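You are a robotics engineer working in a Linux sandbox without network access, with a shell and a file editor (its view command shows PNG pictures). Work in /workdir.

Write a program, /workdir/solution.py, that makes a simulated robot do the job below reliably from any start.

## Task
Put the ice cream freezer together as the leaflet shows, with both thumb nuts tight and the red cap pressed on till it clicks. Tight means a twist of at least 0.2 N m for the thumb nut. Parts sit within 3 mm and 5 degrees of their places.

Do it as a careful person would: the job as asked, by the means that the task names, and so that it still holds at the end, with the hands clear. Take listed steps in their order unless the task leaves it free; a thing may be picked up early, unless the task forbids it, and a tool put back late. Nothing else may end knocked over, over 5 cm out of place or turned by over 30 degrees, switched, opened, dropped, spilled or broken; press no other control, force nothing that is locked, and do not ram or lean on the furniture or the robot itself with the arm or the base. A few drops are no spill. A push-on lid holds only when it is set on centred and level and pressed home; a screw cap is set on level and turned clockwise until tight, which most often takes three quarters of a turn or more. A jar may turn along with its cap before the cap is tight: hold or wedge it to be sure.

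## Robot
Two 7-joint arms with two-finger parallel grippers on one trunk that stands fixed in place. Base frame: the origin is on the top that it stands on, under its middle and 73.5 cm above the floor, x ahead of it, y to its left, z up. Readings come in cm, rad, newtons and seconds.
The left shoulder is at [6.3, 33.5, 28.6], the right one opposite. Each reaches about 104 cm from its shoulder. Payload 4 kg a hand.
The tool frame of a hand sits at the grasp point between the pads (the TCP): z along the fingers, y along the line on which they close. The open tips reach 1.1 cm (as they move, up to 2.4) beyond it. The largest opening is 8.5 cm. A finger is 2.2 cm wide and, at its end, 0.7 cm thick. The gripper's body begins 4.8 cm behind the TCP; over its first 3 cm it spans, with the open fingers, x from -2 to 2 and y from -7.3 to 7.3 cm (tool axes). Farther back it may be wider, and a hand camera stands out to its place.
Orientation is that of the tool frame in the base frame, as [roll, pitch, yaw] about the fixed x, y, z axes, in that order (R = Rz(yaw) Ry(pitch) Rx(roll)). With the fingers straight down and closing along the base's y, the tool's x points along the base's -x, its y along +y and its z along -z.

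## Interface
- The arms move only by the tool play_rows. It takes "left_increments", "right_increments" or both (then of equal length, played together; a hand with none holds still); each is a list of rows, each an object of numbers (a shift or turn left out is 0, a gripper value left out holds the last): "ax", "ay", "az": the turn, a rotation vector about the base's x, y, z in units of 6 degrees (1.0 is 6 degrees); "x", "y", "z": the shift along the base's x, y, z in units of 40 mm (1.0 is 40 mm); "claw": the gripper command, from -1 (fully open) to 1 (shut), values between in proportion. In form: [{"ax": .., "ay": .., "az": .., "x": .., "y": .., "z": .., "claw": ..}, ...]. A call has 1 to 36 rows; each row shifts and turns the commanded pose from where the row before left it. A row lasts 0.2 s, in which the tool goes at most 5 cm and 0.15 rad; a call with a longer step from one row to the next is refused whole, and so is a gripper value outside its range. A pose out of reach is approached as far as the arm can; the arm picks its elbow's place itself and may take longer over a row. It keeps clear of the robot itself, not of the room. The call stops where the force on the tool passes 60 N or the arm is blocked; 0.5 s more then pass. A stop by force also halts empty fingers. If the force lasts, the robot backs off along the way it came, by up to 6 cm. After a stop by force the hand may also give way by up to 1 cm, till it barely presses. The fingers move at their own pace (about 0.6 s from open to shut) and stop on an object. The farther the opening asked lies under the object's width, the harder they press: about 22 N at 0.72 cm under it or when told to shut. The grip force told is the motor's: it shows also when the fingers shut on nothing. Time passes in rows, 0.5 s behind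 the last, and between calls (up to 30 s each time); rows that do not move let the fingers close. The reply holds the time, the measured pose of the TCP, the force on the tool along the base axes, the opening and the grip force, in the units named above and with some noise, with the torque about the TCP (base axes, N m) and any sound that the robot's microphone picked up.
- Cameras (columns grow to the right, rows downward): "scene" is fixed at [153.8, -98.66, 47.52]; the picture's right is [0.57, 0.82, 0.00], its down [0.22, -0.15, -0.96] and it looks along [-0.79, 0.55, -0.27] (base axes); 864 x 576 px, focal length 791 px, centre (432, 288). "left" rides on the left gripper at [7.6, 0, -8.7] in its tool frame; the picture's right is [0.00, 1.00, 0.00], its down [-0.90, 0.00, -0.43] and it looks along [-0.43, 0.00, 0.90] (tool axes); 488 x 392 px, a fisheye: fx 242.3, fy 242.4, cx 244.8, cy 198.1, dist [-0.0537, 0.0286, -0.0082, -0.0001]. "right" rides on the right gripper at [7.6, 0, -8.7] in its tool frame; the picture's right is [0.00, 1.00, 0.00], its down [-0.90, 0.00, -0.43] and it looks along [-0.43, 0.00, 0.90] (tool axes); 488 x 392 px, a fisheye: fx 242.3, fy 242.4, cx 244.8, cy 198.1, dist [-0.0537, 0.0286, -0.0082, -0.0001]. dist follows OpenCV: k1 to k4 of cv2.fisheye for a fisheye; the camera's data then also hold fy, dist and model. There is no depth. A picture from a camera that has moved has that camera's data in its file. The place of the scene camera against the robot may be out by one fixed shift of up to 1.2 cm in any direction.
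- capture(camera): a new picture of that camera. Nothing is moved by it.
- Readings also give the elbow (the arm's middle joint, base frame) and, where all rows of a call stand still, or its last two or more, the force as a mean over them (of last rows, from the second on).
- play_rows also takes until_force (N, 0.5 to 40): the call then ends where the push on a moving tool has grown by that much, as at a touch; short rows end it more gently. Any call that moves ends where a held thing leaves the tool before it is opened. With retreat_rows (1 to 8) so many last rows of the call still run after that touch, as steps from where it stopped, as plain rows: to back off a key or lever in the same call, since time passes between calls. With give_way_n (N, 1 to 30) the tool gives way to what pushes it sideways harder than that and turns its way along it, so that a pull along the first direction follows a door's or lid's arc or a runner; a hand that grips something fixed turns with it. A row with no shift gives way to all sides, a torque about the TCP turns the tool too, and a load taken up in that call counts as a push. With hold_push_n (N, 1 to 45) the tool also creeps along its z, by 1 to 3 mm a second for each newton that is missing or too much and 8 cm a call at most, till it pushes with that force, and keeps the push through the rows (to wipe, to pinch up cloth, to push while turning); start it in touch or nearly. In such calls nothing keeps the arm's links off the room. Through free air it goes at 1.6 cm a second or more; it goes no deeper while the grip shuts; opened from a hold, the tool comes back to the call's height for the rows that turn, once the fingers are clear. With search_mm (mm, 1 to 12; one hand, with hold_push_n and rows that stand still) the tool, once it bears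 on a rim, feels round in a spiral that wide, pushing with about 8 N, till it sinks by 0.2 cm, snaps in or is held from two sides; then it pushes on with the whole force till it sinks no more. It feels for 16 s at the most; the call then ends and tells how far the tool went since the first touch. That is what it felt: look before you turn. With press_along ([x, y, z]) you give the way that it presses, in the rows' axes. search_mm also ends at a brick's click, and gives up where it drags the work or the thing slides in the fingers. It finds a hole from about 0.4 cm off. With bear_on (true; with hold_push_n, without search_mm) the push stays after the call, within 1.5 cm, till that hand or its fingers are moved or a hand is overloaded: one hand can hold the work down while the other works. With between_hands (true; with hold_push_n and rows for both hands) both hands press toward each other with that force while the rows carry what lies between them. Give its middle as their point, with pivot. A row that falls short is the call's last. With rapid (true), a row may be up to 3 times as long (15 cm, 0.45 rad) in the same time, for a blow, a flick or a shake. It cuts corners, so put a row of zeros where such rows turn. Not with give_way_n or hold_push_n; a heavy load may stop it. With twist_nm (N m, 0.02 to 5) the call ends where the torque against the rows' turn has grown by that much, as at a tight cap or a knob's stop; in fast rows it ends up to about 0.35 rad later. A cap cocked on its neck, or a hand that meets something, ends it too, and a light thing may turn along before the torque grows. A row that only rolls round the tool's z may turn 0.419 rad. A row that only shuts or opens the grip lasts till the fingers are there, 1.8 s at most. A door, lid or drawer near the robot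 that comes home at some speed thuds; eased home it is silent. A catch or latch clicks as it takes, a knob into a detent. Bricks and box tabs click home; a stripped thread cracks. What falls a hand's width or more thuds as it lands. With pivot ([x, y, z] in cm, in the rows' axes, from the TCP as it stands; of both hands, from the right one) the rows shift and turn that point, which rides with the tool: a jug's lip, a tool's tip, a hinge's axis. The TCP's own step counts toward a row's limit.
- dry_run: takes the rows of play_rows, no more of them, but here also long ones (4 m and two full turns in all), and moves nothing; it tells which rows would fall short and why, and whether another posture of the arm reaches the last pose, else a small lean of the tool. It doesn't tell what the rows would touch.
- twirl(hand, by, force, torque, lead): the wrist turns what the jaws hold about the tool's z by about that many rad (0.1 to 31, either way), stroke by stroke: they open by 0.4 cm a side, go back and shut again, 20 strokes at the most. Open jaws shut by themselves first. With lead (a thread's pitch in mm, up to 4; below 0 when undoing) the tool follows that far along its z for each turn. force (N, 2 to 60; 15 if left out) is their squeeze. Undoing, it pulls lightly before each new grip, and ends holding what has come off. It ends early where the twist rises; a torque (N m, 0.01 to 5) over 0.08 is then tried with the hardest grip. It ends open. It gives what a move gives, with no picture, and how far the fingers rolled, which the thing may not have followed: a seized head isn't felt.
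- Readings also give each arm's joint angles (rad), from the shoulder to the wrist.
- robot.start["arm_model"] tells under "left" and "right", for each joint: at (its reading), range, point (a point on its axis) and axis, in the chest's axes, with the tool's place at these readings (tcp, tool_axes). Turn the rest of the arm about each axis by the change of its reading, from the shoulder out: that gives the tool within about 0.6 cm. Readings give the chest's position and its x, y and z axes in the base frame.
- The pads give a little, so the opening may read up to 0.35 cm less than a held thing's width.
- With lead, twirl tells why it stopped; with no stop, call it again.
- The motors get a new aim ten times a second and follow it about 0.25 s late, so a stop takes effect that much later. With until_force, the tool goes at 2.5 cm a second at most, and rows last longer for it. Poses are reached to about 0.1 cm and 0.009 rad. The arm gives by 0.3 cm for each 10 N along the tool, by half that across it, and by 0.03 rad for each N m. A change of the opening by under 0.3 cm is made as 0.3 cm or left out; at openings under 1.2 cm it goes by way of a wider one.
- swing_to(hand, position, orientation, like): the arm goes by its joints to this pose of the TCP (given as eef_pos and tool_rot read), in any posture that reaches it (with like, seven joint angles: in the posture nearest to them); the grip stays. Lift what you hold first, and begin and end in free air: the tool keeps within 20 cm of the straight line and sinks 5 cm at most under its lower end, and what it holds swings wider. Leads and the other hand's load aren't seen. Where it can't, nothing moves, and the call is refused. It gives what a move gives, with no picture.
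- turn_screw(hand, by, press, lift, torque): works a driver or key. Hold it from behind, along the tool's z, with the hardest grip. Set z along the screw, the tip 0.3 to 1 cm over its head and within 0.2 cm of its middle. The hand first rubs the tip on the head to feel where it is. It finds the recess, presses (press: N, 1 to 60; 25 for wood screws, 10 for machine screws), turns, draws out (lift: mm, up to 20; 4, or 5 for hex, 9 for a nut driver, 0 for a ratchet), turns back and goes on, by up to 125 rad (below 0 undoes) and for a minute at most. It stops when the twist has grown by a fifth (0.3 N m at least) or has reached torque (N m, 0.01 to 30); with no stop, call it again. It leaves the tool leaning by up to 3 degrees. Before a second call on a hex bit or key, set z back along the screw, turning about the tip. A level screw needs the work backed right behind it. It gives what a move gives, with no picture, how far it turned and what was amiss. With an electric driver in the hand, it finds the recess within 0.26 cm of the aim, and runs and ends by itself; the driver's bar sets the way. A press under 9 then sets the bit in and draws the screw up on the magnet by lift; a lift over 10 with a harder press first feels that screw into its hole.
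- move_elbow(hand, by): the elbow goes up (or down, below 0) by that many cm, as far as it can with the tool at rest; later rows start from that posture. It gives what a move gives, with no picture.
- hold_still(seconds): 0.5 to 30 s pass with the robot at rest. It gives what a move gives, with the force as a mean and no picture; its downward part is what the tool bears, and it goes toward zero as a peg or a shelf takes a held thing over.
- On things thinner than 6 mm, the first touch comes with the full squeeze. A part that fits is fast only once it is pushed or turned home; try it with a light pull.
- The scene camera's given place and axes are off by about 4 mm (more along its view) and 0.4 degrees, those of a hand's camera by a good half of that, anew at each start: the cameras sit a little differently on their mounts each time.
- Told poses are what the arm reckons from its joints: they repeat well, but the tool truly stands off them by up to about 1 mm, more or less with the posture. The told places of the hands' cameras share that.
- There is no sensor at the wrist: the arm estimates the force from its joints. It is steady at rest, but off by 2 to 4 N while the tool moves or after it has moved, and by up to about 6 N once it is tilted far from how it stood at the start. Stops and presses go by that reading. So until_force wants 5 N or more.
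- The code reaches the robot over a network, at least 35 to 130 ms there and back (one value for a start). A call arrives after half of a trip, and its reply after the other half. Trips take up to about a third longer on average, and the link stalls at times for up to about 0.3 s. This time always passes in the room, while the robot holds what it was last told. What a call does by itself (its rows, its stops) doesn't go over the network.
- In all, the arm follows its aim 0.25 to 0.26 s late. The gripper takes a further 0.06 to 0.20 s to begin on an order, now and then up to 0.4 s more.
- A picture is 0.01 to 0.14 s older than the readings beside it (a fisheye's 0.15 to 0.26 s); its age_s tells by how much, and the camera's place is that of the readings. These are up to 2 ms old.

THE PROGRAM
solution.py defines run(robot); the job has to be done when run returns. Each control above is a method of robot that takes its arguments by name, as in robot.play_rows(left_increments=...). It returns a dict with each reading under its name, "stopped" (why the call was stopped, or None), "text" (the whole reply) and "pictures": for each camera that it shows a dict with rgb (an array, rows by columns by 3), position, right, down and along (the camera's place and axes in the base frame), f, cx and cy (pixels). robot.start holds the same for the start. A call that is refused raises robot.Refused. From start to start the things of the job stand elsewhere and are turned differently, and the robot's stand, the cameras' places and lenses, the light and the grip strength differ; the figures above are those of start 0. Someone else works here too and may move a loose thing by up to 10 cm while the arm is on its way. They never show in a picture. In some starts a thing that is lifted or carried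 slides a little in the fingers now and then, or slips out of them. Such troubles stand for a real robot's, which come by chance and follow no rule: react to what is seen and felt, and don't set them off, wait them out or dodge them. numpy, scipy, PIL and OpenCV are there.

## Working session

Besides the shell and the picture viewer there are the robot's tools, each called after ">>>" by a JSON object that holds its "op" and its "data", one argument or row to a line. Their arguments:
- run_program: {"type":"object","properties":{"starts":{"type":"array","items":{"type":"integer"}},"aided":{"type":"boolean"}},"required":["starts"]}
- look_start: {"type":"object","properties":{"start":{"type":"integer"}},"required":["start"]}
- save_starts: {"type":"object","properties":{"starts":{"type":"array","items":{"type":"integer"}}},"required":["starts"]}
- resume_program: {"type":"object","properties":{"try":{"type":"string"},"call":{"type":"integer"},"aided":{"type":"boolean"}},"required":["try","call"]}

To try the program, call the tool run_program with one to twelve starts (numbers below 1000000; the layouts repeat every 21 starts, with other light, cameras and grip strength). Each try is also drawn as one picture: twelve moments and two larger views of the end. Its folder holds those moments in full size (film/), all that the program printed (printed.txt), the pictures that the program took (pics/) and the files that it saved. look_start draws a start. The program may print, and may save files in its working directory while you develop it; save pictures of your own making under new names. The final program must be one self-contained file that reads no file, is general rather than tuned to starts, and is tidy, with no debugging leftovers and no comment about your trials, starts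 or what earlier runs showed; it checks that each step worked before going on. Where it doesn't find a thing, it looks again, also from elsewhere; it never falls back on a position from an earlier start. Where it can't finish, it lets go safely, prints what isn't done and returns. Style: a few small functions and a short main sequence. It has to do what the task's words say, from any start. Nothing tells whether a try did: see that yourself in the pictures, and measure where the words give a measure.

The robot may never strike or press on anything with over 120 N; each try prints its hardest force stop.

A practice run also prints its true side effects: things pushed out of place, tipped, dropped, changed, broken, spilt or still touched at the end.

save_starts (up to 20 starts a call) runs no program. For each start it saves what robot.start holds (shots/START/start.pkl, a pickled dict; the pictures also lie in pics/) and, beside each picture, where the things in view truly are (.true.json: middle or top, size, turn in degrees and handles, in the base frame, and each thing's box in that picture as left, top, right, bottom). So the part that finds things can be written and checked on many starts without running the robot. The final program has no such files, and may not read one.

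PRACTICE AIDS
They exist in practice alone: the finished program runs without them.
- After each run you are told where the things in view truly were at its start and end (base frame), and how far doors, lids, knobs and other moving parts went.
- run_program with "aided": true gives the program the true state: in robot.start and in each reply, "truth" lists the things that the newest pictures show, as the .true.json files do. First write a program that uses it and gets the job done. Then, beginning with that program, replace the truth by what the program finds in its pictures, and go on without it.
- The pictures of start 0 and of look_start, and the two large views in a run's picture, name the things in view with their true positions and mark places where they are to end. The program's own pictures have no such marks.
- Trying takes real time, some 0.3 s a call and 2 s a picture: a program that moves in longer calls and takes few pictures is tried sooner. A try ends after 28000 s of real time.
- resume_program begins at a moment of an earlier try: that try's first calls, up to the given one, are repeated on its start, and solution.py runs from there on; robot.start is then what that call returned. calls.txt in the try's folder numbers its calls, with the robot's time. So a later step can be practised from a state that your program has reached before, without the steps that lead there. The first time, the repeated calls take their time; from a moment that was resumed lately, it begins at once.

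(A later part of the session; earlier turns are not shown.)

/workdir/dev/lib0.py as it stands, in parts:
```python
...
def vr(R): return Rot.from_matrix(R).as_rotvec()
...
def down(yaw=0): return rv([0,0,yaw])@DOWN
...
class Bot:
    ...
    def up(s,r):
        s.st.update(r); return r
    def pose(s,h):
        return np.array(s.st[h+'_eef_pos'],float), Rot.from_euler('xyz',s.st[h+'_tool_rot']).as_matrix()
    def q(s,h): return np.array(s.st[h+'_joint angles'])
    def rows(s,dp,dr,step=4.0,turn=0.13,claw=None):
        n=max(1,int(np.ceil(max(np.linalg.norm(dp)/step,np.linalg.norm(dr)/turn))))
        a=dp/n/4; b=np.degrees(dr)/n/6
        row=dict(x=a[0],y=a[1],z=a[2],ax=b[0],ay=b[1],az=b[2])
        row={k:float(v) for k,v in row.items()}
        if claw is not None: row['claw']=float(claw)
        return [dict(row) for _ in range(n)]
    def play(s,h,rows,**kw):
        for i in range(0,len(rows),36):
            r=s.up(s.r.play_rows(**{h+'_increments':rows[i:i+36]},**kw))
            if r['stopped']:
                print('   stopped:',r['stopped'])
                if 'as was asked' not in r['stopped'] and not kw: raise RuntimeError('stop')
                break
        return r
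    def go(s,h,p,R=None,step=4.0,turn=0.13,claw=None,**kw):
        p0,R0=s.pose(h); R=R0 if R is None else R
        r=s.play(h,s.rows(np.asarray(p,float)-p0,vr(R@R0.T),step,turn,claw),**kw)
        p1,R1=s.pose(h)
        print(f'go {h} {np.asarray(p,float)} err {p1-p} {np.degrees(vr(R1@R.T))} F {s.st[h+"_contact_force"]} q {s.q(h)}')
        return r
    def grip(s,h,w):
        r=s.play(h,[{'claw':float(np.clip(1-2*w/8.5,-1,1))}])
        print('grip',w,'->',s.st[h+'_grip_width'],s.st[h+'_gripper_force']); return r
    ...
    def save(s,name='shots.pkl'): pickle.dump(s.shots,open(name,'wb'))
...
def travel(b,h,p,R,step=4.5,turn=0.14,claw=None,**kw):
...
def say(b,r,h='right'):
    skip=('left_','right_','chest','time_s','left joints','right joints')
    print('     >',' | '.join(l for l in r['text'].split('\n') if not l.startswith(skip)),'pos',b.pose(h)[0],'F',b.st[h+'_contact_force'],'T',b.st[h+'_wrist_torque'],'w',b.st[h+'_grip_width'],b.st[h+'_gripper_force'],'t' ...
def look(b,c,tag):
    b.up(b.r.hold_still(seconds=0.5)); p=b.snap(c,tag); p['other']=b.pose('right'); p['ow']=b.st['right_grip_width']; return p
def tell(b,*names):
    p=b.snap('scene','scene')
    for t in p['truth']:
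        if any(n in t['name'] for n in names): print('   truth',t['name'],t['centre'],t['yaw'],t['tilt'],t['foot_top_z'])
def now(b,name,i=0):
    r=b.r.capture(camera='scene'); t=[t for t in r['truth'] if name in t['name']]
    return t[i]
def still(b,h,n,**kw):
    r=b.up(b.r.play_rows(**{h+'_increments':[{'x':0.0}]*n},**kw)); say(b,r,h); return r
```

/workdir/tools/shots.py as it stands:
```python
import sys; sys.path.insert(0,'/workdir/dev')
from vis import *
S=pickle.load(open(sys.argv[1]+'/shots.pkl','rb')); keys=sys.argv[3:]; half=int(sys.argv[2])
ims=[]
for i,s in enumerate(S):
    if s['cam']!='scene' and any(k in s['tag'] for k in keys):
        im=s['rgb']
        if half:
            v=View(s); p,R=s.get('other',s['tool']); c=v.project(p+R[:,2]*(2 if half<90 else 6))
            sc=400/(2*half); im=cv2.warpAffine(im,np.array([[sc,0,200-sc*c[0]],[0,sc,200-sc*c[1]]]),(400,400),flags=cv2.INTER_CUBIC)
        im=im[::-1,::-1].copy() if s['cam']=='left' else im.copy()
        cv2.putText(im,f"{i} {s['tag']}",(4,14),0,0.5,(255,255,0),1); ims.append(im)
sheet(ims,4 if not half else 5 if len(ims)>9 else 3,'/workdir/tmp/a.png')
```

```bash
cd /workdir; cut -c1-400 runs/013_start30/printed.txt | head -24; tail -3 runs/013_start30/calls.txt
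```

```text
   truth pine freezer tub [51.0, -17.1, 10.0] 0.0 0 [1.2, 18.8]
   truth dasher [50.9, -17.1, 12.1] 0.0 0 [3.0, 21.2]
   truth top bridge [51.2, -17.1, 25.3] -180.0 0 [24.2, 26.5]
go right [ 50.91 -17.07  25.  ] err [0.05 0.02 0.03] [-0.03  0.52  0.11] F [-0.8, 0.3, -3.8] q [ 0.48  0.45  0.21  1.47 -0.1   1.24 -0.25]
   stopped: stopped in row 14 (right hand): the force on the tool changed by as much as was asked; the commanded pose now lies on the row's line, as far along as the tool got
go right [ 50.91 -17.07  18.5 ] err [0.07 0.05 3.02] [-0.02 -0.11 -0.29] F [-0.8, -0.9, -3.6] q [ 0.48  0.48  0.21  1.54 -0.1   1.13 -0.25]
     > stopped in row 14 (right hand): the force on the tool changed by as much as was asked; the commanded pose now lies on the row's line, as far along as the tool got pos [ 50.98 -17.02  21.52] F [-0.8, -0.9, -3.6] T [0.2, -0.19, 0.19] w 3.2 23.7 t 185.0
   truth pine freezer tub [51.0, -17.1, 10.0] 0.0 0 [1.2, 18.8]
   truth dasher [50.9, -17.1, 12.1] 0.0 0 [3.0, 21.2]
   truth top bridge [51.0, -17.0, 19.6] 180.0 1 [18.4, 20.8]
   stopped: stopped in row 4 (right hand): the force on the tool changed by as much as was asked; the commanded pose now lies on the row's line, as far along as the tool got
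go right [ 50.91 -17.07  18.5 ] err [0.1  0.05 3.02] [-0.02  0.   -0.29] F [-0.5, -1.0, -5.1] q [ 0.48  0.48  0.21  1.54 -0.1   1.13 -0.25]
     > stopped in row 4 (right hand): the force on the tool changed by as much as was asked; the commanded pose now lies on the row's line, as far along as the tool got pos [ 51.01 -17.02  21.52] F [-0.5, -1.0, -5.1] T [0.23, -0.15, 0.12] w 3.2 23.9 t 187.5
   truth pine freezer tub [51.0, -17.1, 10.0] 0.0 0 [1.2, 18.8]
   truth dasher [50.9, -17.1, 12.1] 0.0 0 [3.0, 21.2]
   truth top bridge [51.0, -17.0, 19.6] 180.0 1 [18.4, 20.7]
Exception('stuck')
160 187.6 s capture
161 188.7 s hold_still
162 188.8 s capture
```

```bash
cd /workdir; python tools/shots.py runs/013_start30 0 bridge; cat > solution.py <<'EOF'
import sys; sys.path.insert(0,'/workdir/dev')
from lib0 import *
def run(robot):
    b=Bot(robot); h='right'
    b.up(robot.hold_still(seconds=0.5))
    Z=np.array([0,0,1.]); XY=np.array([1,1,0.])
    try:
        R=down(np.pi); p=b.pose(h)[0]
        b.go(h,p+0.6*Z,R)
        for dx,dy,da in [(0,0,0),(0,0,0.5),(0,0,-0.5),(0,0,1),(0,0,-1),(0.1,0,0),(-0.1,0,0),(0,0.1,0),(0,-0.1,0),(0.2,0,0),(-0.2,0,0),(0,0.2,0),(0,-0.2,0)]:
            R=down(np.pi+np.radians(da)); q=np.array([50.95+dx,-17.08+dy,22.2])
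            r=b.play(h,b.rows(q-b.pose(h)[0],vr(R@b.pose(h)[1].T)))
            r=b.play(h,b.rows(-1.5*Z,np.zeros(3),0.15),until_force=5)
            p1,R1=b.pose(h); t=now(b,'tub'); br=now(b,'bridge')
            print('PECK',dx,dy,da,p1,np.degrees(vr(R1@down(np.pi).T)),b.st[h+'_contact_force'],b.st[h+'_wrist_torque'],t['centre'],t['yaw'],br['centre'],br['foot_top_z'])
            r=b.play(h,b.rows((22.2-p1[2])*Z,np.zeros(3),0.5))
    except Exception as e: print(repr(e))
    b.save()
EOF
```

```text
(no output)
```

>>> {"op": "resume_program", "data": {
  "try": "013_start30",
  "call": 162,
  "aided": true
}}

```text
start 30: the program ran to its end; ended at 243 s after 67 calls; force stops 0; side effects: churn bridge is still touched; picture: runs/014_start30/film.png
truly, at the start (base frame, cm): pine freezer tub middle [51.2, -17.1, 10.0], turned 0.0 degrees; cream can middle [32.2, -20.7, 7.3], turned 0.0 degrees; dasher middle [29.6, -9.6, 10.3], turned -29.0 degrees; can lid middle [30.9, -32.6, 2.4], turned 75.0 degrees; top bridge middle [76.8, -19.6, 2.3], turned 170.0 degrees; freezer crank middle [77.9, -31.7, 4.1], turned -134.0 degrees; thumb nut middle [48.4, -36.9, 2.0], turned 162.0 degrees; thumb nut middle [63.3, -34.7, 2.0], turned 159.0 degrees; crank cap middle [40.1, -28.6, 2.1], turned -119.0 degrees; leaflet middle [75.1, 11.9, 13.3], turned 1.0 degrees
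truly, at the end (base frame, cm): pine freezer tub middle [50.9, -17.1, 10.0], turned 0.0 degrees; cream can middle [50.9, -17.2, 8.7], turned 1.0 degrees; dasher middle [50.9, -17.1, 12.1], turned 0.0 degrees; can lid middle [50.9, -17.1, 15.2], turned 75.0 degrees; top bridge middle [50.9, -17.2, 20.3], turned 180.0 degrees; freezer crank middle [77.9, -31.7, 4.1], turned -134.0 degrees; thumb nut middle [48.4, -36.9, 2.0], turned 162.0 degrees; thumb nut middle [63.3, -34.7, 2.0], turned 159.0 degrees; crank cap middle [40.1, -28.6, 2.1], turned -119.0 degrees; blue pastry board middle [51.2, -21.1, 0.6], turned 0.0 degrees; green cutting board middle [51.0, -11.5, -14.5], turned 0.0 degrees; leaflet middle [75.1, 11.9, 13.3], turned 1.0 degrees
as asked; the commanded pose now lies on the row's line, as far along as the tool got
PECK 0 0 -1 [ 50.97 -17.1   21.78] [ 0.21  0.17 -1.2 ] [-0.4, -0.1, -2.2] [0.07, -0.17, 0.03] [51.0, -17.1, 10.0] 0.0 [51.0, -17.1, 19.9] [18.8, 21.0]
   stopped: stopped in row 8 (right hand): the force on the tool changed by as much as was asked; the commanded pose now lies on the row's line, as far along as the tool got
PECK 0.1 0 0 [ 51.03 -17.04  21.51] [-0.09 -0.    0.11] [-0.9, 0.4, -4.5] [-0.07, -0.19, -0.02] [51.0, -17.1, 10.0] 0.0 [51.1, -17.0, 19.6] [18.5, 20.7]
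PECK -0.1 0 0 [ 50.89 -17.09  20.66] [-0.09 -0.06  0.11] [-2.7, 0.7, -3.7] [-0.07, -0.39, 0.11] [51.0, -17.1, 10.0] 0.0 [50.9, -17.1, 18.7] [17.6, 19.9]
   stopped: stopped in row 7 (right hand): the force on the tool changed by as much as was asked; the commanded pose now lies on the row's line, as far along as the tool got
PECK 0 0.1 0 [ 51.   -17.    21.51] [-0.09 -0.    0.11] [-1.7, -0.9, -2.5] [0.23, -0.28, -0.03] [51.0, -17.1, 10.0] 0.0 [51.0, -17.0, 19.6] [18.4, 20.7]
   stopped: stopped in row 8 (right hand): the force on the tool changed by as much as was asked; the commanded pose now lies on the row's line, as far along as the tool got
PECK 0 -0.1 0 [ 50.99 -17.15  21.53] [ 0.21  0.11 -0.4 ] [-0.7, 0.9, -2.3] [0.01, -0.2, -0.02] [51.0, -17.1, 10.0] 0.0 [51.0, -17.2, 19.6] [18.2, 21.0]
   stopped: stopped in row 6 (right hand): the force on the tool changed by as much as was asked; the commanded pose now lies on the row's line, as far along as the tool got
PECK 0.2 0 0 [ 51.1  -17.08  21.78] [-0.09 -0.    0.11] [-2.0, 1.1, -4.9] [-0.02, -0.38, 0.04] [51.0, -17.1, 10.0] 0.0 [51.1, -17.1, 19.9] [18.8, 21.0]
PECK -0.2 0 0 [ 50.83 -17.11  20.66] [-0.09 -0.11  0.11] [-0.8, -0.5, -4.4] [0.09, -0.43, 0.05] [51.0, -17.1, 10.0] 0.0 [50.9, -17.1, 18.8] [17.7, 19.8]
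   stopped: stopped in row 6 (right hand): the force on the tool changed by as much as was asked; the commanded pose now lies on the row's line, as far along as the tool got
PECK 0 0.2 0 [ 50.99 -16.92  21.76] [ 0.21  0.4  -0.  ] [-2.0, 0.3, -2.3] [-0.08, -0.3, -0.04] [50.9, -17.1, 10.0] 0.0 [51.0, -16.9, 19.8] [18.7, 21.0]
   stopped: stopped in row 7 (right hand): the force on the tool changed by as much as was asked; the commanded pose now lies on the row's line, as far along as the tool got
PECK 0 -0.2 0 [ 50.96 -17.19  21.54] [-0.09 -0.23 -0.4 ] [-2.0, 0.4, -2.7] [0.0, -0.34, 0.04] [50.9, -17.1, 10.0] 0.0 [51.0, -17.2, 19.6] [18.3, 21.0]
```

```bash
cd /workdir; grep PECK runs/014_start30/printed.txt
```

```text
PECK 0 0 0 [ 51.   -17.    21.49] [-0.02 -0.    0.29] [-2.2, -1.3, -3.3] [0.2, -0.36, 0.12] [51.0, -17.1, 10.0] 0.0 [51.0, -17.0, 19.6] [18.4, 20.7]
PECK 0 0 0.5 [ 51.01 -17.1   21.5 ] [-0.02 -0.    0.29] [-1.2, -1.9, -2.1] [0.28, -0.19, 0.09] [51.0, -17.1, 10.0] 0.0 [51.0, -17.1, 19.6] [18.5, 20.7]
PECK 0 0 -0.5 [ 51.   -17.06  21.49] [-0.02  0.   -0.11] [-1.3, -0.4, -3.2] [0.2, -0.26, 0.06] [51.0, -17.1, 10.0] 0.0 [51.0, -17.1, 19.6] [18.5, 20.7]
PECK 0 0 1 [ 51.   -17.04  21.5 ] [0.03 0.   0.8 ] [-2.8, -0.5, -3.8] [-0.01, -0.5, 0.0] [51.0, -17.1, 10.0] 0.0 [51.0, -17.1, 19.6] [18.5, 20.7]
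PECK 0 0 -1 [ 50.97 -17.1   21.78] [ 0.21  0.17 -1.2 ] [-0.4, -0.1, -2.2] [0.07, -0.17, 0.03] [51.0, -17.1, 10.0] 0.0 [51.0, -17.1, 19.9] [18.8, 21.0]
PECK 0.1 0 0 [ 51.03 -17.04  21.51] [-0.09 -0.    0.11] [-0.9, 0.4, -4.5] [-0.07, -0.19, -0.02] [51.0, -17.1, 10.0] 0.0 [51.1, -17.0, 19.6] [18.5, 20.7]
PECK -0.1 0 0 [ 50.89 -17.09  20.66] [-0.09 -0.06  0.11] [-2.7, 0.7, -3.7] [-0.07, -0.39, 0.11] [51.0, -17.1, 10.0] 0.0 [50.9, -17.1, 18.7] [17.6, 19.9]
PECK 0 0.1 0 [ 51.   -17.    21.51] [-0.09 -0.    0.11] [-1.7, -0.9, -2.5] [0.23, -0.28, -0.03] [51.0, -17.1, 10.0] 0.0 [51.0, -17.0, 19.6] [18.4, 20.7]
PECK 0 -0.1 0 [ 50.99 -17.15  21.53] [ 0.21  0.11 -0.4 ] [-0.7, 0.9, -2.3] [0.01, -0.2, -0.02] [51.0, -17.1, 10.0] 0.0 [51.0, -17.2, 19.6] [18.2, 21.0]
PECK 0.2 0 0 [ 51.1  -17.08  21.78] [-0.09 -0.    0.11] [-2.0, 1.1, -4.9] [-0.02, -0.38, 0.04] [51.0, -17.1, 10.0] 0.0 [51.1, -17.1, 19.9] [18.8, 21.0]
PECK -0.2 0 0 [ 50.83 -17.11  20.66] [-0.09 -0.11  0.11] [-0.8, -0.5, -4.4] [0.09, -0.43, 0.05] [51.0, -17.1, 10.0] 0.0 [50.9, -17.1, 18.8] [17.7, 19.8]
PECK 0 0.2 0 [ 50.99 -16.92  21.76] [ 0.21  0.4  -0.  ] [-2.0, 0.3, -2.3] [-0.08, -0.3, -0.04] [50.9, -17.1, 10.0] 0.0 [51.0, -16.9, 19.8] [18.7, 21.0]
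PECK 0 -0.2 0 [ 50.96 -17.19  21.54] [-0.09 -0.23 -0.4 ] [-2.0, 0.4, -2.7] [0.0, -0.34, 0.04] [50.9, -17.1, 10.0] 0.0 [51.0, -17.2, 19.6] [18.3, 21.0]
```

View /workdir/tmp/a.png

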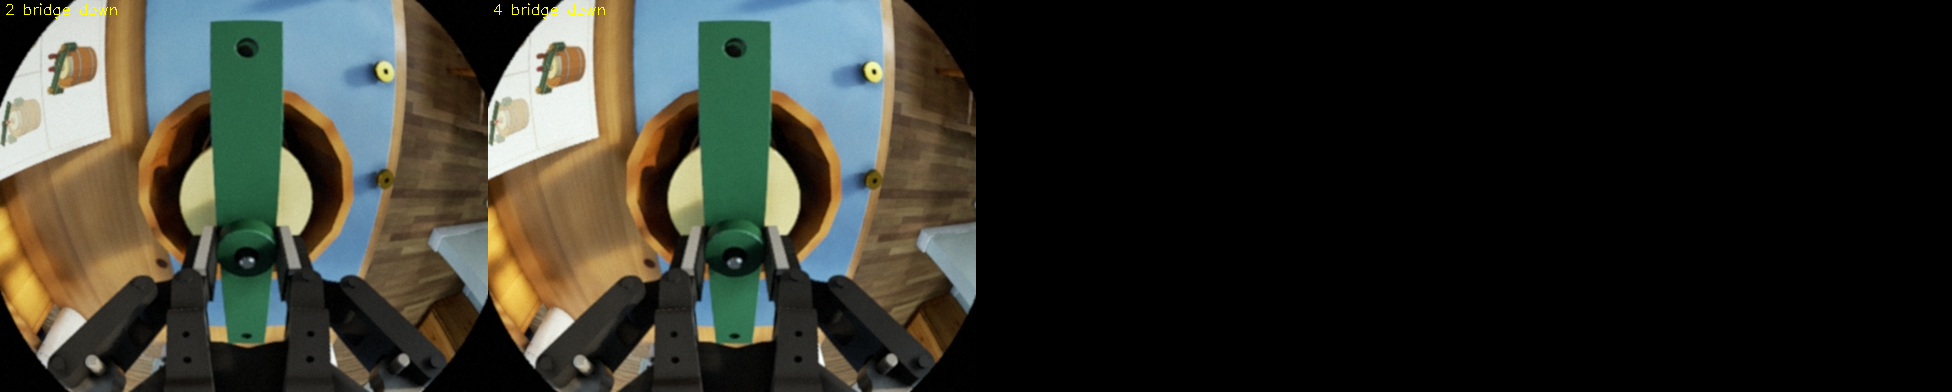

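```bash
cd /workdir; cat > solution.py <<'EOF'
import sys; sys.path.insert(0,'/workdir/dev')
from lib0 import *
def run(robot):
    b=Bot(robot); h='right'
    b.up(robot.hold_still(seconds=0.5))
    Z=np.array([0,0,1.]); XY=np.array([1,1,0.])
    def wig(r,a,n=32):
        rows=[]; p0=np.zeros(3); a0=0
        for i in range(1,n+1):
            s=np.sin(np.pi*i/n)**0.5 if i<n else 0
            p=r*s*np.array([np.cos(i*0.8),np.sin(i*0.8),0]); an=np.radians(a)*s*np.sin(i*1.3)
            rows+=b.rows(p-p0,np.array([0,0,an-a0])); p0=p;a0=an
        return rows
    try:
        R=down(np.pi); p=b.pose(h)[0]
        b.go(h,p+0.6*Z,R)
        for mode in ('search','wig'):
          for dx,dy,da in [(0.15,0,0),(0,0.12,0.5),(-0.12,0.1,-0.7),(0.1,-0.12,1),(0.25,0,0),(0,0,-1.3),(0,0.25,0)]:
            c=np.array(now(b,'tub')['centre'])*XY-np.array(now(b,'bridge')['centre'])*XY+b.pose(h)[0]*XY
            R=down(np.pi+np.radians(da)); q=c+[dx,dy,22.2]
            r=b.play(h,b.rows(q-b.pose(h)[0],vr(R@b.pose(h)[1].T)))
            r=b.play(h,b.rows(-1.5*Z,np.zeros(3),0.15),until_force=5)
            z0=b.pose(h)[0][2]; t0=b.st['time_s']; r={'text':''}
            if z0>21:
                if mode=='search': r=b.up(robot.play_rows(right_increments=[{'x':0.}]*2,hold_push_n=5,search_mm=3))
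                else: r=b.up(robot.play_rows(right_increments=wig(0.2,1.2),hold_push_n=3))
            p1,R1=b.pose(h); t=now(b,'tub'); br=now(b,'bridge')
            print('PECK',mode,dx,dy,da,z0,p1,round(b.st['time_s']-t0,1),np.degrees(vr(R1@down(np.pi).T)),b.st[h+'_contact_force'],t['centre'],t['yaw'],br['centre'],br['foot_top_z'],r['text'].split('\n')[-1][:80] )
            r=b.play(h,b.rows((22.2-p1[2])*Z,np.zeros(3),0.5))
    except Exception as e: print(repr(e))
    b.save()
EOF
```

```text
(no output)
```

>>> {"op": "resume_program", "data": {
  "try": "013_start30",
  "call": 162,
  "aided": true
}}

```text
start 30: the program ran to its end; ended at 332 s after 111 calls; force stops 0; side effects: churn bridge is still touched; picture: runs/015_start30/film.png
truly, at the start (base frame, cm): pine freezer tub middle [51.2, -17.1, 10.0], turned 0.0 degrees; cream can middle [32.2, -20.7, 7.3], turned 0.0 degrees; dasher middle [29.6, -9.6, 10.3], turned -29.0 degrees; can lid middle [30.9, -32.6, 2.4], turned 75.0 degrees; top bridge middle [76.8, -19.6, 2.3], turned 170.0 degrees; freezer crank middle [77.9, -31.7, 4.1], turned -134.0 degrees; thumb nut middle [48.4, -36.9, 2.0], turned 162.0 degrees; thumb nut middle [63.3, -34.7, 2.0], turned 159.0 degrees; crank cap middle [40.1, -28.6, 2.1], turned -119.0 degrees; leaflet middle [75.1, 11.9, 13.3], turned 1.0 degrees
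truly, at the end (base frame, cm): pine freezer tub middle [51.3, -17.3, 10.0], turned -2.0 degrees; cream can middle [51.3, -17.3, 8.7], turned -1.0 degrees; dasher middle [51.3, -17.2, 12.1], turned -1.0 degrees; can lid middle [51.3, -17.2, 15.2], turned 73.0 degrees; top bridge middle [51.3, -17.0, 20.3], turned 180.0 degrees; freezer crank middle [77.9, -31.7, 4.1], turned -134.0 degrees; thumb nut middle [48.4, -36.9, 2.0], turned 162.0 degrees; thumb nut middle [63.3, -34.7, 2.0], turned 159.0 degrees; crank cap middle [40.1, -28.6, 2.1], turned -119.0 degrees; blue pastry board middle [51.2, -21.1, 0.6], turned 0.0 degrees; green cutting board middle [51.0, -11.5, -14.5], turned 0.0 degrees; leaflet middle [75.1, 11.9, 13.3], turned 1.0 degrees
is held from two side
PECK wig 0.15 0 0 20.65 [ 51.33 -17.34  20.65] 0.0 [ 0.09 -0.    0.  ] [-1.8, 0.2, -3.6] [51.2, -17.3, 10.0] 0.0 [51.4, -17.4, 18.7] [16.6, 20.9] 
   stopped: stopped in row 8 (right hand): the force on the tool changed by as much as was asked; the commanded pose now lies on the row's line, as far along as the tool got
PECK wig 0 0.12 0.5 21.48 [ 51.16 -17.25  19.36] 7.0 [-0.04  0.29  0.69] [-2.8, -0.8, 1.2] [51.1, -17.2, 10.0] 1.0 [51.2, -17.3, 17.5] [16.4, 18.6] chest axes: [[1.0, 0.0, 0.0001], [0.0, 1.0, 0.0], [-0.0001, 0.0, 1.0]]
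   stopped: stopped in row 6 (right hand): the force on the tool changed by as much as was asked; the commanded pose now lies on the row's line, as far along as the tool got
PECK wig -0.12 0.1 -0.7 21.73 [ 50.92 -17.16  21.46] 7.0 [-0.21 -0.23 -1.03] [-0.7, -0.5, 1.8] [51.0, -17.3, 10.0] 0.0 [51.0, -17.2, 19.6] [18.1, 21.1] chest axes: [[1.0, 0.0, 0.0001], [0.0, 1.0, 0.0], [-0.0001, 0.0, 1.0]]
   stopped: stopped in row 6 (right hand): the force on the tool changed by as much as was asked; the commanded pose now lies on the row's line, as far along as the tool got
PECK wig 0.1 -0.12 1 21.76 [ 51.13 -17.44  21.45] 7.0 [-0.04  0.23  1.38] [-1.3, 0.3, 2.2] [51.0, -17.3, 10.0] 0.0 [51.2, -17.5, 19.6] [18.1, 21.1] chest axes: [[1.0, 0.0, 0.0], [0.0, 1.0, 0.0], [0.0, 0.0, 1.0]]
   stopped: stopped in row 7 (right hand): the force on the tool changed by as much as was asked; the commanded pose now lies on the row's line, as far along as the tool got
PECK wig 0.25 0 0 21.77 [ 51.29 -17.29  20.04] 7.0 [-0.02 -0.11 -0.11] [-1.2, 0.4, -2.9] [51.3, -17.3, 10.0] 0.0 [51.3, -17.3, 18.2] [17.1, 19.3] chest axes: [[1.0, 0.0, 0.0], [0.0, 1.0, 0.0], [0.0, 0.0, 1.0]]
   stopped: stopped in row 6 (right hand): the force on the tool changed by as much as was asked; the commanded pose now lies on the row's line, as far along as the tool got
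PECK wig 0 0 -1.3 21.68 [ 51.33 -17.25  19.32] 7.0 [ 0.03 -0.4  -1.32] [-2.3, 0.4, -0.4] [51.3, -17.3, 10.0] -2.0 [51.3, -17.3, 17.5] [16.4, 18.6] chest axes: [[1.0, 0.0, 0.0], [0.0, 1.0, 0.0], [0.0, 0.0, 1.0]]
   stopped: stopped in row 8 (right hand): the force on the tool changed by as much as was asked; the commanded pose now lies on the row's line, as far along as the tool got
PECK wig 0 0.25 0 21.44 [ 51.28 -17.07  20.95] 7.0 [-0.21  0.    0.  ] [-3.2, -1.5, -1.9] [51.3, -17.3, 10.0] -2.0 [51.3, -17.1, 19.1] [17.2, 21.1] chest axes: [[1.0, 0.0, 0.0], [0.0, 1.0, 0.0], [0.0, 0.0, 1.0]]
```

```bash
cd /workdir; grep PECK runs/015_start30/printed.txt | cut -c1-230
```

```text
PECK search 0.15 0 0 21.81 [ 50.96 -17.1   19.42] 6.5 [-0.02 -0.    0.4 ] [0.0, -0.8, -3.4] [51.0, -17.1, 10.0] 0.0 [51.0, -17.1, 17.5] [16.4, 18.6] stopped in row 2 (right hand): it sank and bears again, or is held from two side
PECK search 0 0.12 0.5 21.49 [ 51.   -17.39  19.39] 9.3 [ 0.21 -0.11  0.29] [-0.7, 0.4, -4.6] [51.1, -17.4, 10.0] 0.0 [51.0, -17.4, 17.5] [16.4, 18.6] stopped in row 2 (right hand): it sank and bears again, or is held from two sid
PECK search -0.12 0.1 -0.7 21.49 [ 50.88 -17.27  19.37] 7.0 [-0.21 -1.95 -0.35] [-1.1, 1.2, -3.0] [50.9, -17.4, 10.0] 0.0 [51.0, -17.3, 17.5] [16.4, 18.6] stopped in row 2 (right hand): it sank and bears again, or is held from two
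PECK search 0.1 -0.12 1 21.49 [ 51.04 -17.49  20.67] 4.3 [-0.16  2.29  0.58] [-2.0, -0.4, -2.4] [50.9, -17.3, 10.0] 0.0 [51.0, -17.5, 18.8] [16.4, 21.1] stopped in row 2 (right hand): it sank and bears again, or is held from two s
PECK search 0.25 0 0 20.72 [ 51.2  -17.25  20.72] 0.0 [0.02 0.23 0.11] [-1.5, -0.5, -2.3] [51.1, -17.4, 10.0] 0.0 [51.2, -17.3, 18.8] [17.0, 20.6] 
PECK search 0 0 -1.3 20.73 [ 51.12 -17.4   20.73] 0.0 [-0.04 -0.52 -1.32] [-1.4, -0.1, -3.5] [51.1, -17.4, 10.0] -1.0 [51.2, -17.4, 18.8] [17.1, 20.5] 
PECK search 0 0.25 0 21.49 [ 51.33 -17.5   20.67] 6.7 [0.42 1.21 0.97] [1.7, 3.0, -3.0] [51.2, -17.3, 10.0] 0.0 [51.3, -17.5, 18.8] [16.4, 21.1] stopped in row 2 (right hand): it sank and bears again, or is held from two side
PECK wig 0.15 0 0 20.65 [ 51.33 -17.34  20.65] 0.0 [ 0.09 -0.    0.  ] [-1.8, 0.2, -3.6] [51.2, -17.3, 10.0] 0.0 [51.4, -17.4, 18.7] [16.6, 20.9] 
PECK wig 0 0.12 0.5 21.48 [ 51.16 -17.25  19.36] 7.0 [-0.04  0.29  0.69] [-2.8, -0.8, 1.2] [51.1, -17.2, 10.0] 1.0 [51.2, -17.3, 17.5] [16.4, 18.6] chest axes: [[1.0, 0.0, 0.0001], [0.0, 1.0, 0.0], [-0.0001, 0.0, 1.0]]
PECK wig -0.12 0.1 -0.7 21.73 [ 50.92 -17.16  21.46] 7.0 [-0.21 -0.23 -1.03] [-0.7, -0.5, 1.8] [51.0, -17.3, 10.0] 0.0 [51.0, -17.2, 19.6] [18.1, 21.1] chest axes: [[1.0, 0.0, 0.0001], [0.0, 1.0, 0.0], [-0.0001, 0.0, 1.0]]
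PECK wig 0.1 -0.12 1 21.76 [ 51.13 -17.44  21.45] 7.0 [-0.04  0.23  1.38] [-1.3, 0.3, 2.2] [51.0, -17.3, 10.0] 0.0 [51.2, -17.5, 19.6] [18.1, 21.1] chest axes: [[1.0, 0.0, 0.0], [0.0, 1.0, 0.0], [0.0, 0.0, 1.0]]
PECK wig 0.25 0 0 21.77 [ 51.29 -17.29  20.04] 7.0 [-0.02 -0.11 -0.11] [-1.2, 0.4, -2.9] [51.3, -17.3, 10.0] 0.0 [51.3, -17.3, 18.2] [17.1, 19.3] chest axes: [[1.0, 0.0, 0.0], [0.0, 1.0, 0.0], [0.0, 0.0, 1.0]]
PECK wig 0 0 -1.3 21.68 [ 51.33 -17.25  19.32] 7.0 [ 0.03 -0.4  -1.32] [-2.3, 0.4, -0.4] [51.3, -17.3, 10.0] -2.0 [51.3, -17.3, 17.5] [16.4, 18.6] chest axes: [[1.0, 0.0, 0.0], [0.0, 1.0, 0.0], [0.0, 0.0, 1.0]]
PECK wig 0 0.25 0 21.44 [ 51.28 -17.07  20.95] 7.0 [-0.21  0.    0.  ] [-3.2, -1.5, -1.9] [51.3, -17.3, 10.0] -2.0 [51.3, -17.1, 19.1] [17.2, 21.1] chest axes: [[1.0, 0.0, 0.0], [0.0, 1.0, 0.0], [0.0, 0.0, 1.0]]
```

```bash
cd /workdir; cat > solution.py <<'EOF'
import sys; sys.path.insert(0,'/workdir/dev')
from lib0 import *
def run(robot):
    b=Bot(robot); h='right'
    b.up(robot.hold_still(seconds=0.5))
    Z=np.array([0,0,1.]); XY=np.array([1,1,0.])
    C=lambda n,i=0: np.array(now(b,n,i)['centre'])
    def pick(name,p,R,w,safe=30):
        p0=b.pose(h)[0]; b.go(h,[p0[0],p0[1],max(p0[2],safe)])
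        b.grip(h,w); travel(b,h,[min(p[0],66),p[1],safe],R); travel(b,h,[p[0],p[1],safe if p[0]<66 else 14],R); b.go(h,p+3*Z,R); look(b,h,name+' pre'); b.go(h,p,R,step=1,until_force=8); b.go(h,p,R)
        say(b,b.grip(h,0)); look(b,h,name+' grip'); b.go(h,p+3*Z,R,step=1); b.go(h,[p[0],p[1],safe if p[0]<66 else 14],R); look(b,h,name+' held'); say(b,b.st)
    def leave(name,w,*names):
        b.grip(h,w); p,R=b.pose(h); b.go(h,p+8*Z); look(b,h,name+' left'); tell(b,*names)
    try:
        R=down(np.pi)
        still(b,h,2,hold_push_n=5,search_mm=3)
        if b.pose(h)[0][2]>19.6: raise Exception('stuck')
        leave('bridge',5,'dasher','can','tub','lid','bridge')
        tub=C('tub')*XY
        pick('nut',np.array([63.3,-34.7,4.0]),R,4,30)
        travel(b,h,tub+[9.9,0,25.0],R); b.go(h,tub+[9.9,0,23.0],R); look(b,h,'nut above'); tell(b,'nut','tub')
        say(b,b.go(h,tub+[9.9,0,19.5],R,step=0.3,until_force=5)); look(b,h,'nut down'); tell(b,'nut','tub')
        for i in range(8):
            r=b.up(robot.twirl(hand=h,by=3.0,force=15,torque=0.3,lead=1.5)); say(b,r); tell(b,'nut','tub'); look(b,h,'twirl')
    except Exception as e: print(repr(e))
    b.save()
EOF
```

```text
(no output)
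```

>>> {"op": "resume_program", "data": {
  "try": "013_start30",
  "call": 162,
  "aided": true
}}

```text
start 30: the program ran to its end; ended at 270 s after 65 calls; force stops 0; side effects: none; picture: runs/016_start30/film.png
truly, at the start (base frame, cm): pine freezer tub middle [51.2, -17.1, 10.0], turned 0.0 degrees; cream can middle [32.2, -20.7, 7.3], turned 0.0 degrees; dasher middle [29.6, -9.6, 10.3], turned -29.0 degrees; can lid middle [30.9, -32.6, 2.4], turned 75.0 degrees; top bridge middle [76.8, -19.6, 2.3], turned 170.0 degrees; freezer crank middle [77.9, -31.7, 4.1], turned -134.0 degrees; thumb nut middle [48.4, -36.9, 2.0], turned 162.0 degrees; thumb nut middle [63.3, -34.7, 2.0], turned 159.0 degrees; crank cap middle [40.1, -28.6, 2.1], turned -119.0 degrees; leaflet middle [75.1, 11.9, 13.3], turned 1.0 degrees
truly, at the end (base frame, cm): pine freezer tub middle [50.9, -17.4, 10.0], turned -1.0 degrees; cream can middle [50.9, -17.5, 8.7], turned -1.0 degrees; dasher middle [50.8, -17.5, 12.1], turned -2.0 degrees; can lid middle [50.8, -17.5, 15.2], turned 74.0 degrees; top bridge middle [50.9, -17.4, 17.5], turned 178.0 degrees; freezer crank middle [77.9, -31.7, 4.1], turned -134.0 degrees; thumb nut middle [48.4, -36.9, 2.0], turned 162.0 degrees; thumb nut middle [67.5, -10.7, 2.0], turned -34.0 degrees; crank cap middle [40.1, -28.6, 2.1], turned -119.0 degrees; blue pastry board middle [51.2, -21.1, 0.6], turned 0.0 degrees; leaflet middle [75.1, 11.9, 13.3], turned 1.0 degrees; green cutting board middle [51.0, -11.5, -14.5], turned 0.0 degrees
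 180 [1.2, 2.7]
     > fingers rolled: 0.0 | strokes: 0 | stopped: the jaws are shut, and hold nothing pos [ 60.84 -17.3   21.24] F [-2.2, 0.4, -1.3] T [0.09, -0.3, 0.05] w 0.0 18.4 t 249.0
   truth pine freezer tub [50.9, -17.4, 10.0] -1.0 0 [1.2, 18.8]
   truth thumb nut [48.4, -36.9, 2.0] 162.0 0 [1.2, 2.7]
   truth thumb nut [67.5, -10.7, 2.0] -34.0 180 [1.2, 2.7]
     > fingers rolled: 0.0 | strokes: 0 | stopped: the jaws are shut, and hold nothing pos [ 60.84 -17.3   21.24] F [-2.2, 0.3, -1.3] T [0.1, -0.3, 0.05] w 0.0 18.5 t 252.3
   truth pine freezer tub [50.9, -17.4, 10.0] -1.0 0 [1.2, 18.8]
   truth thumb nut [48.4, -36.9, 2.0] 162.0 0 [1.2, 2.7]
   truth thumb nut [67.5, -10.7, 2.0] -34.0 180 [1.2, 2.7]
     > fingers rolled: 0.0 | strokes: 0 | stopped: the jaws are shut, and hold nothing pos [ 60.84 -17.3   21.24] F [-2.1, 0.4, -1.3] T [0.09, -0.29, 0.04] w 0.0 18.4 t 255.6
   truth pine freezer tub [50.9, -17.4, 10.0] -1.0 0 [1.2, 18.8]
   truth thumb nut [48.4, -36.9, 2.0] 162.0 0 [1.2, 2.7]
   truth thumb nut [67.5, -10.7, 2.0] -34.0 180 [1.2, 2.7]
     > fingers rolled: 0.0 | strokes: 0 | stopped: the jaws are shut, and hold nothing pos [ 60.84 -17.3   21.24] F [-2.2, 0.4, -1.3] T [0.1, -0.3, 0.04] w 0.0 18.8 t 258.9
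   truth pine freezer tub [50.9, -17.4, 10.0] -1.0 0 [1.2, 18.8]
   truth thumb nut [48.4, -36.9, 2.0] 162.0 0 [1.2, 2.7]
   truth thumb nut [67.5, -10.7, 2.0] -34.0 180 [1.2, 2.7]
     > fingers rolled: 0.0 | strokes: 0 | stopped: the jaws are shut, and hold nothing pos [ 60.84 -17.3   21.24] F [-2.2, 0.3, -1.3] T [0.1, -0.3, 0.05] w 0.0 18.7 t 262.1
   truth pine freezer tub [50.9, -17.4, 10.0] -1.0 0 [1.2, 18.8]
   truth thumb nut [48.4, -36.9, 2.0] 162.0 0 [1.2, 2.7]
   truth thumb nut [67.5, -10.7, 2.0] -34.0 180 [1.2, 2.7]
     > fingers rolled: 0.0 | strokes: 0 | stopped: the jaws are shut, and hold nothing pos [ 60.84 -17.3   21.24] F [-2.1, 0.3, -1.3] T [0.1, -0.29, 0.05] w 0.0 18.6 t 265.4
   truth pine freezer tub [50.9, -17.4, 10.0] -1.0 0 [1.2, 18.8]
   truth thumb nut [48.4, -36.9, 2.0] 162.0 0 [1.2, 2.7]
   truth thumb nut [67.5, -10.7, 2.0] -34.0 180 [1.2, 2.7]
     > fingers rolled: 0.0 | strokes: 0 | stopped: the jaws are shut, and hold nothing pos [ 60.84 -17.3   21.24] F [-2.1, 0.3, -1.3] T [0.11, -0.28, 0.05] w 0.0 18.2 t 268.8
   truth pine freezer tub [50.9, -17.4, 10.0] -1.0 0 [1.2, 18.8]
   truth thumb nut [48.4, -36.9, 2.0] 162.0 0 [1.2, 2.7]
   truth thumb nut [67.5, -10.7, 2.0] -34.0 180 [1.2, 2.7]
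```

```bash
cd /workdir; grep -v "^go\|^travel\|48.4" runs/016_start30/printed.txt | cut -c1-330
```

```text
     > the right tool went since the first touch: [-0.14, -0.33, -2.06] | stopped in row 2 (right hand): it sank and bears again, or is held from two sides; the commanded pose is now the measured one pos [ 50.84 -17.39  19.43] F [-0.4, -0.7, -4.6] T [0.19, -0.07, 0.05] w 3.2 23.4 t 198.1
grip 5 -> 4.99 0.1
   truth pine freezer tub [50.9, -17.4, 10.0] -1.0 0 [1.2, 18.8]
   truth cream can [50.9, -17.5, 8.7] -1.0 0 [2.6, 14.8]
   truth dasher [50.8, -17.5, 12.1] -2.0 0 [3.0, 21.2]
   truth can lid [50.8, -17.5, 15.2] 74.0 0 [14.0, 16.3]
   truth top bridge [50.9, -17.4, 17.5] 178.0 0 [16.4, 18.6]
grip 4 -> 3.97 0.2
grip 0 -> 2.8 23.8
     >  pos [ 63.35 -34.69   4.01] F [-1.1, -0.9, -1.6] T [0.06, -0.27, -0.09] w 2.8 23.8 t 212.5
     >  pos [ 63.32 -34.7   30.01] F [-2.1, 2.3, -1.5] T [-0.34, -0.36, 0.15] w 2.8 24.1 t 217.7
   truth pine freezer tub [50.9, -17.4, 10.0] -1.0 0 [1.2, 18.8]
   truth thumb nut [60.8, -17.4, 20.9] 159.0 0 [20.2, 21.7]
   stopped: stopped in row 8 (right hand): the force on the tool changed by as much as was asked; the commanded pose now lies on the row's line, as far along as the tool got
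     > stopped in row 8 (right hand): the force on the tool changed by as much as was asked; the commanded pose now lies on the row's line, as far along as the tool got pos [ 60.85 -17.35  21.6 ] F [-2.8, -1.1, -1.9] T [0.22, -0.36, 0.11] w 2.8 23.5 t 223.7
   truth pine freezer tub [50.9, -17.4, 10.0] -1.0 0 [1.2, 18.8]
   truth thumb nut [60.8, -17.4, 19.6] 159.0 1 [18.8, 20.3]
     > heard: thud | fingers rolled: 2.967 | strokes: 2 | stopped: the grip shut on nothing pos [ 60.84 -17.3   21.24] F [-2.1, 0.4, -1.3] T [0.1, -0.3, 0.05] w 0.0 18.2 t 245.7
   truth pine freezer tub [50.9, -17.4, 10.0] -1.0 0 [1.2, 18.8]
   truth thumb nut [67.5, -10.7, 2.0] -34.0 180 [1.2, 2.7]
     > fingers rolled: 0.0 | strokes: 0 | stopped: the jaws are shut, and hold nothing pos [ 60.84 -17.3   21.24] F [-2.2, 0.4, -1.3] T [0.09, -0.3, 0.05] w 0.0 18.4 t 249.0
   truth pine freezer tub [50.9, -17.4, 10.0] -1.0 0 [1.2, 18.8]
   truth thumb nut [67.5, -10.7, 2.0] -34.0 180 [1.2, 2.7]
     > fingers rolled: 0.0 | strokes: 0 | stopped: the jaws are shut, and hold nothing pos [ 60.84 -17.3   21.24] F [-2.2, 0.3, -1.3] T [0.1, -0.3, 0.05] w 0.0 18.5 t 252.3
   truth pine freezer tub [50.9, -17.4, 10.0] -1.0 0 [1.2, 18.8]
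   truth thumb nut [67.5, -10.7, 2.0] -34.0 180 [1.2, 2.7]
     > fingers rolled: 0.0 | strokes: 0 | stopped: the jaws are shut, and hold nothing pos [ 60.84 -17.3   21.24] F [-2.1, 0.4, -1.3] T [0.09, -0.29, 0.04] w 0.0 18.4 t 255.6
   truth pine freezer tub [50.9, -17.4, 10.0] -1.0 0 [1.2, 18.8]
   truth thumb nut [67.5, -10.7, 2.0] -34.0 180 [1.2, 2.7]
     > fingers rolled: 0.0 | strokes: 0 | stopped: the jaws are shut, and hold nothing pos [ 60.84 -17.3   21.24] F [-2.2, 0.4, -1.3] T [0.1, -0.3, 0.04] w 0.0 18.8 t 258.9
   truth pine freezer tub [50.9, -17.4, 10.0] -1.0 0 [1.2, 18.8]
   truth thumb nut [67.5, -10.7, 2.0] -34.0 180 [1.2, 2.7]
     > fingers rolled: 0.0 | strokes: 0 | stopped: the jaws are shut, and hold nothing pos [ 60.84 -17.3   21.24] F [-2.2, 0.3, -1.3] T [0.1, -0.3, 0.05] w 0.0 18.7 t 262.1
   truth pine freezer tub [50.9, -17.4, 10.0] -1.0 0 [1.2, 18.8]
   truth thumb nut [67.5, -10.7, 2.0] -34.0 180 [1.2, 2.7]
     > fingers rolled: 0.0 | strokes: 0 | stopped: the jaws are shut, and hold nothing pos [ 60.84 -17.3   21.24] F [-2.1, 0.3, -1.3] T [0.1, -0.29, 0.05] w 0.0 18.6 t 265.4
   truth pine freezer tub [50.9, -17.4, 10.0] -1.0 0 [1.2, 18.8]
   truth thumb nut [67.5, -10.7, 2.0] -34.0 180 [1.2, 2.7]
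     > fingers rolled: 0.0 | strokes: 0 | stopped: the jaws are shut, and hold nothing pos [ 60.84 -17.3   21.24] F [-2.1, 0.3, -1.3] T [0.11, -0.28, 0.05] w 0.0 18.2 t 268.8
   truth pine freezer tub [50.9, -17.4, 10.0] -1.0 0 [1.2, 18.8]
   truth thumb nut [67.5, -10.7, 2.0] -34.0 180 [1.2, 2.7]
```

```bash
cd /workdir; grep -n twirl runs/016_start30/calls.txt | head -1; cat > solution.py <<'EOF'
import sys; sys.path.insert(0,'/workdir/dev')
from lib0 import *
def run(robot):
    b=Bot(robot); h='right'
    b.up(robot.hold_still(seconds=0.5))
    Z=np.array([0,0,1.]); XY=np.array([1,1,0.])
    R=down(np.pi)
    def peck(q,depth=2.0):
        r=b.play(h,b.rows((q[2]-b.pose(h)[0][2])*Z,np.zeros(3),0.5))
        r=b.play(h,b.rows(q-b.pose(h)[0],vr(R@b.pose(h)[1].T)))
        r=b.play(h,b.rows(-depth*Z,np.zeros(3),0.15),until_force=5)
        p1,R1=b.pose(h); t=now(b,'tub'); br=now(b,'nut',1)
        print('PECK',q,p1,b.st[h+'_contact_force'],t['centre'],t['yaw'],br['centre'],br['tilt'],br['foot_top_z'],[l for l in r['text'].split('\n') if 'heard' in l])
    try:
        for dx,dy in [(0,-0.1),(0,-0.2),(0,-0.3),(0,-0.4),(0,-0.5),(0.1,-0.2),(-0.1,-0.2),(0.2,-0.2),(-0.2,-0.2),(0,-0.2)]:
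            peck(np.array([60.8+dx,-17.4+dy,22.1]))
    except Exception as e: print(repr(e))
    b.save()
EOF
```

```text
196:196 245.7 s twirl
```

>>> {"op": "resume_program", "data": {
  "try": "016_start30",
  "call": 195,
  "aided": true
}}

```text
start 30: the program ran to its end; ended at 269 s after 51 calls; force stops 0; side effects: churn nut1 is still touched; picture: runs/017_start30/film.png
truly, at the start (base frame, cm): pine freezer tub middle [51.2, -17.1, 10.0], turned 0.0 degrees; cream can middle [32.2, -20.7, 7.3], turned 0.0 degrees; dasher middle [29.6, -9.6, 10.3], turned -29.0 degrees; can lid middle [30.9, -32.6, 2.4], turned 75.0 degrees; top bridge middle [76.8, -19.6, 2.3], turned 170.0 degrees; freezer crank middle [77.9, -31.7, 4.1], turned -134.0 degrees; thumb nut middle [48.4, -36.9, 2.0], turned 162.0 degrees; thumb nut middle [63.3, -34.7, 2.0], turned 159.0 degrees; crank cap middle [40.1, -28.6, 2.1], turned -119.0 degrees; leaflet middle [75.1, 11.9, 13.3], turned 1.0 degrees
truly, at the end (base frame, cm): pine freezer tub middle [50.6, -17.4, 10.0], turned -1.0 degrees; cream can middle [50.6, -17.5, 8.7], turned -1.0 degrees; dasher middle [50.5, -17.5, 12.1], turned -2.0 degrees; can lid middle [50.5, -17.5, 15.2], turned 74.0 degrees; top bridge middle [50.5, -17.4, 17.5], turned 178.0 degrees; freezer crank middle [77.9, -31.7, 4.1], turned -134.0 degrees; thumb nut middle [48.4, -36.9, 2.0], turned 162.0 degrees; thumb nut middle [60.8, -17.7, 19.6], turned 159.0 degrees; crank cap middle [40.1, -28.6, 2.1], turned -119.0 degrees; blue pastry board middle [51.2, -21.1, 0.6], turned 0.0 degrees; leaflet middle [75.1, 11.9, 13.3], turned 1.0 degrees; green cutting board middle [51.0, -11.5, -14.5], turned 0.0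 degrees
, -1.1] [50.8, -17.4, 10.0] -1.0 [60.8, -17.7, 19.6] 1 [18.8, 20.3] []
   stopped: stopped in row 7 (right hand): the force on the tool changed by as much as was asked; the commanded pose now lies on the row's line, as far along as the tool got
PECK [ 60.8 -17.7  22.1] [ 60.77 -17.68  21.61] [-3.3, -0.6, -1.2] [50.8, -17.4, 10.0] -1.0 [60.7, -17.7, 19.6] 1 [18.8, 20.3] []
   stopped: stopped in row 7 (right hand): the force on the tool changed by as much as was asked; the commanded pose now lies on the row's line, as far along as the tool got
PECK [ 60.8 -17.8  22.1] [ 60.74 -17.75  21.61] [-2.5, 0.3, -1.3] [50.8, -17.4, 10.0] -1.0 [60.7, -17.8, 19.6] 1 [18.8, 20.3] []
   stopped: stopped in row 7 (right hand): the force on the tool changed by as much as was asked; the commanded pose now lies on the row's line, as far along as the tool got
PECK [ 60.8 -17.9  22.1] [ 60.8  -17.94  21.61] [-2.5, 0.2, -0.4] [50.8, -17.4, 10.0] -1.0 [60.8, -18.0, 19.6] 1 [18.8, 20.3] []
   stopped: stopped in row 7 (right hand): the force on the tool changed by as much as was asked; the commanded pose now lies on the row's line, as far along as the tool got
PECK [ 60.9 -17.6  22.1] [ 60.88 -17.65  21.61] [-1.3, -0.3, -0.3] [50.8, -17.4, 10.0] -1.0 [60.9, -17.7, 19.6] 1 [18.8, 20.3] []
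   stopped: stopped in row 11 (right hand): the force on the tool changed by as much as was asked; the commanded pose now lies on the row's line, as far along as the tool got
PECK [ 60.7 -17.6  22.1] [ 60.75 -17.59  20.97] [-0.3, 0.9, -1.5] [50.8, -17.4, 10.0] -1.0 [60.7, -17.6, 18.9] 0 [18.1, 19.6] []
   stopped: stopped in row 7 (right hand): the force on the tool changed by as much as was asked; the commanded pose now lies on the row's line, as far along as the tool got
PECK [ 61.  -17.6  22.1] [ 60.94 -17.57  21.62] [-0.8, -0.5, -1.0] [50.8, -17.4, 10.0] -1.0 [60.9, -17.6, 19.6] 0 [18.8, 20.3] []
   stopped: stopped in row 11 (right hand): the force on the tool changed by as much as was asked; the commanded pose now lies on the row's line, as far along as the tool got
PECK [ 60.6 -17.6  22.1] [ 60.69 -17.6   20.97] [-1.1, -0.8, -0.2] [50.8, -17.4, 10.0] -1.0 [60.7, -17.6, 18.9] 0 [18.1, 19.7] []
   stopped: stopped in row 6 (right hand): the force on the tool changed by as much as was asked; the commanded pose now lies on the row's line, as far along as the tool got
PECK [ 60.8 -17.6  22.1] [ 60.82 -17.63  21.61] [-2.6, 0.6, 0.0] [50.6, -17.4, 10.0] -1.0 [60.8, -17.7, 19.6] 1 [18.8, 20.3] []
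```

```bash
cd /workdir; grep PECK runs/017_start30/printed.txt | cut -c1-230; tail -2 runs/017_start30/calls.txt
```

```text
PECK [ 60.8 -17.5  22.1] [ 60.83 -17.55  20.94] [-2.2, 0.5, -2.1] [50.9, -17.4, 10.0] -1.0 [60.8, -17.6, 18.9] 0 [18.1, 19.6] []
PECK [ 60.8 -17.6  22.1] [ 60.8  -17.65  21.61] [-3.3, 1.0, -1.1] [50.8, -17.4, 10.0] -1.0 [60.8, -17.7, 19.6] 1 [18.8, 20.3] []
PECK [ 60.8 -17.7  22.1] [ 60.77 -17.68  21.61] [-3.3, -0.6, -1.2] [50.8, -17.4, 10.0] -1.0 [60.7, -17.7, 19.6] 1 [18.8, 20.3] []
PECK [ 60.8 -17.8  22.1] [ 60.74 -17.75  21.61] [-2.5, 0.3, -1.3] [50.8, -17.4, 10.0] -1.0 [60.7, -17.8, 19.6] 1 [18.8, 20.3] []
PECK [ 60.8 -17.9  22.1] [ 60.8  -17.94  21.61] [-2.5, 0.2, -0.4] [50.8, -17.4, 10.0] -1.0 [60.8, -18.0, 19.6] 1 [18.8, 20.3] []
PECK [ 60.9 -17.6  22.1] [ 60.88 -17.65  21.61] [-1.3, -0.3, -0.3] [50.8, -17.4, 10.0] -1.0 [60.9, -17.7, 19.6] 1 [18.8, 20.3] []
PECK [ 60.7 -17.6  22.1] [ 60.75 -17.59  20.97] [-0.3, 0.9, -1.5] [50.8, -17.4, 10.0] -1.0 [60.7, -17.6, 18.9] 0 [18.1, 19.6] []
PECK [ 61.  -17.6  22.1] [ 60.94 -17.57  21.62] [-0.8, -0.5, -1.0] [50.8, -17.4, 10.0] -1.0 [60.9, -17.6, 19.6] 0 [18.8, 20.3] []
PECK [ 60.6 -17.6  22.1] [ 60.69 -17.6   20.97] [-1.1, -0.8, -0.2] [50.8, -17.4, 10.0] -1.0 [60.7, -17.6, 18.9] 0 [18.1, 19.7] []
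PECK [ 60.8 -17.6  22.1] [ 60.82 -17.63  21.61] [-2.6, 0.6, 0.0] [50.6, -17.4, 10.0] -1.0 [60.8, -17.7, 19.6] 1 [18.8, 20.3] []
245 268.6 s capture
246 268.8 s capture
```

```bash
cd /workdir; sed -n 194,203p runs/017_start30/calls.txt; cat > solution.py <<'EOF'
import sys; sys.path.insert(0,'/workdir/dev')
from lib0 import *
def run(robot):
    b=Bot(robot); h='right'
    b.up(robot.hold_still(seconds=0.5))
    try:
        for i in range(14):
            r=b.up(robot.twirl(hand=h,by=3.0,force=15,torque=0.3,lead=1.5)); say(b,r); tell(b,'nut','tub'); look(b,h,'twirl')
            if 'nothing' in r['text']: break
    except Exception as e: print(repr(e))
    b.save()
EOF
```

```text
194 224.8 s capture
195 224.8 s capture
196 226.0 s hold_still
197 226.7 s play_rows
198 227.5 s play_rows
199 230.5 s play_rows
200 230.6 s capture
201 230.7 s capture
202 231.8 s play_rows
203 233.6 s play_rows
```

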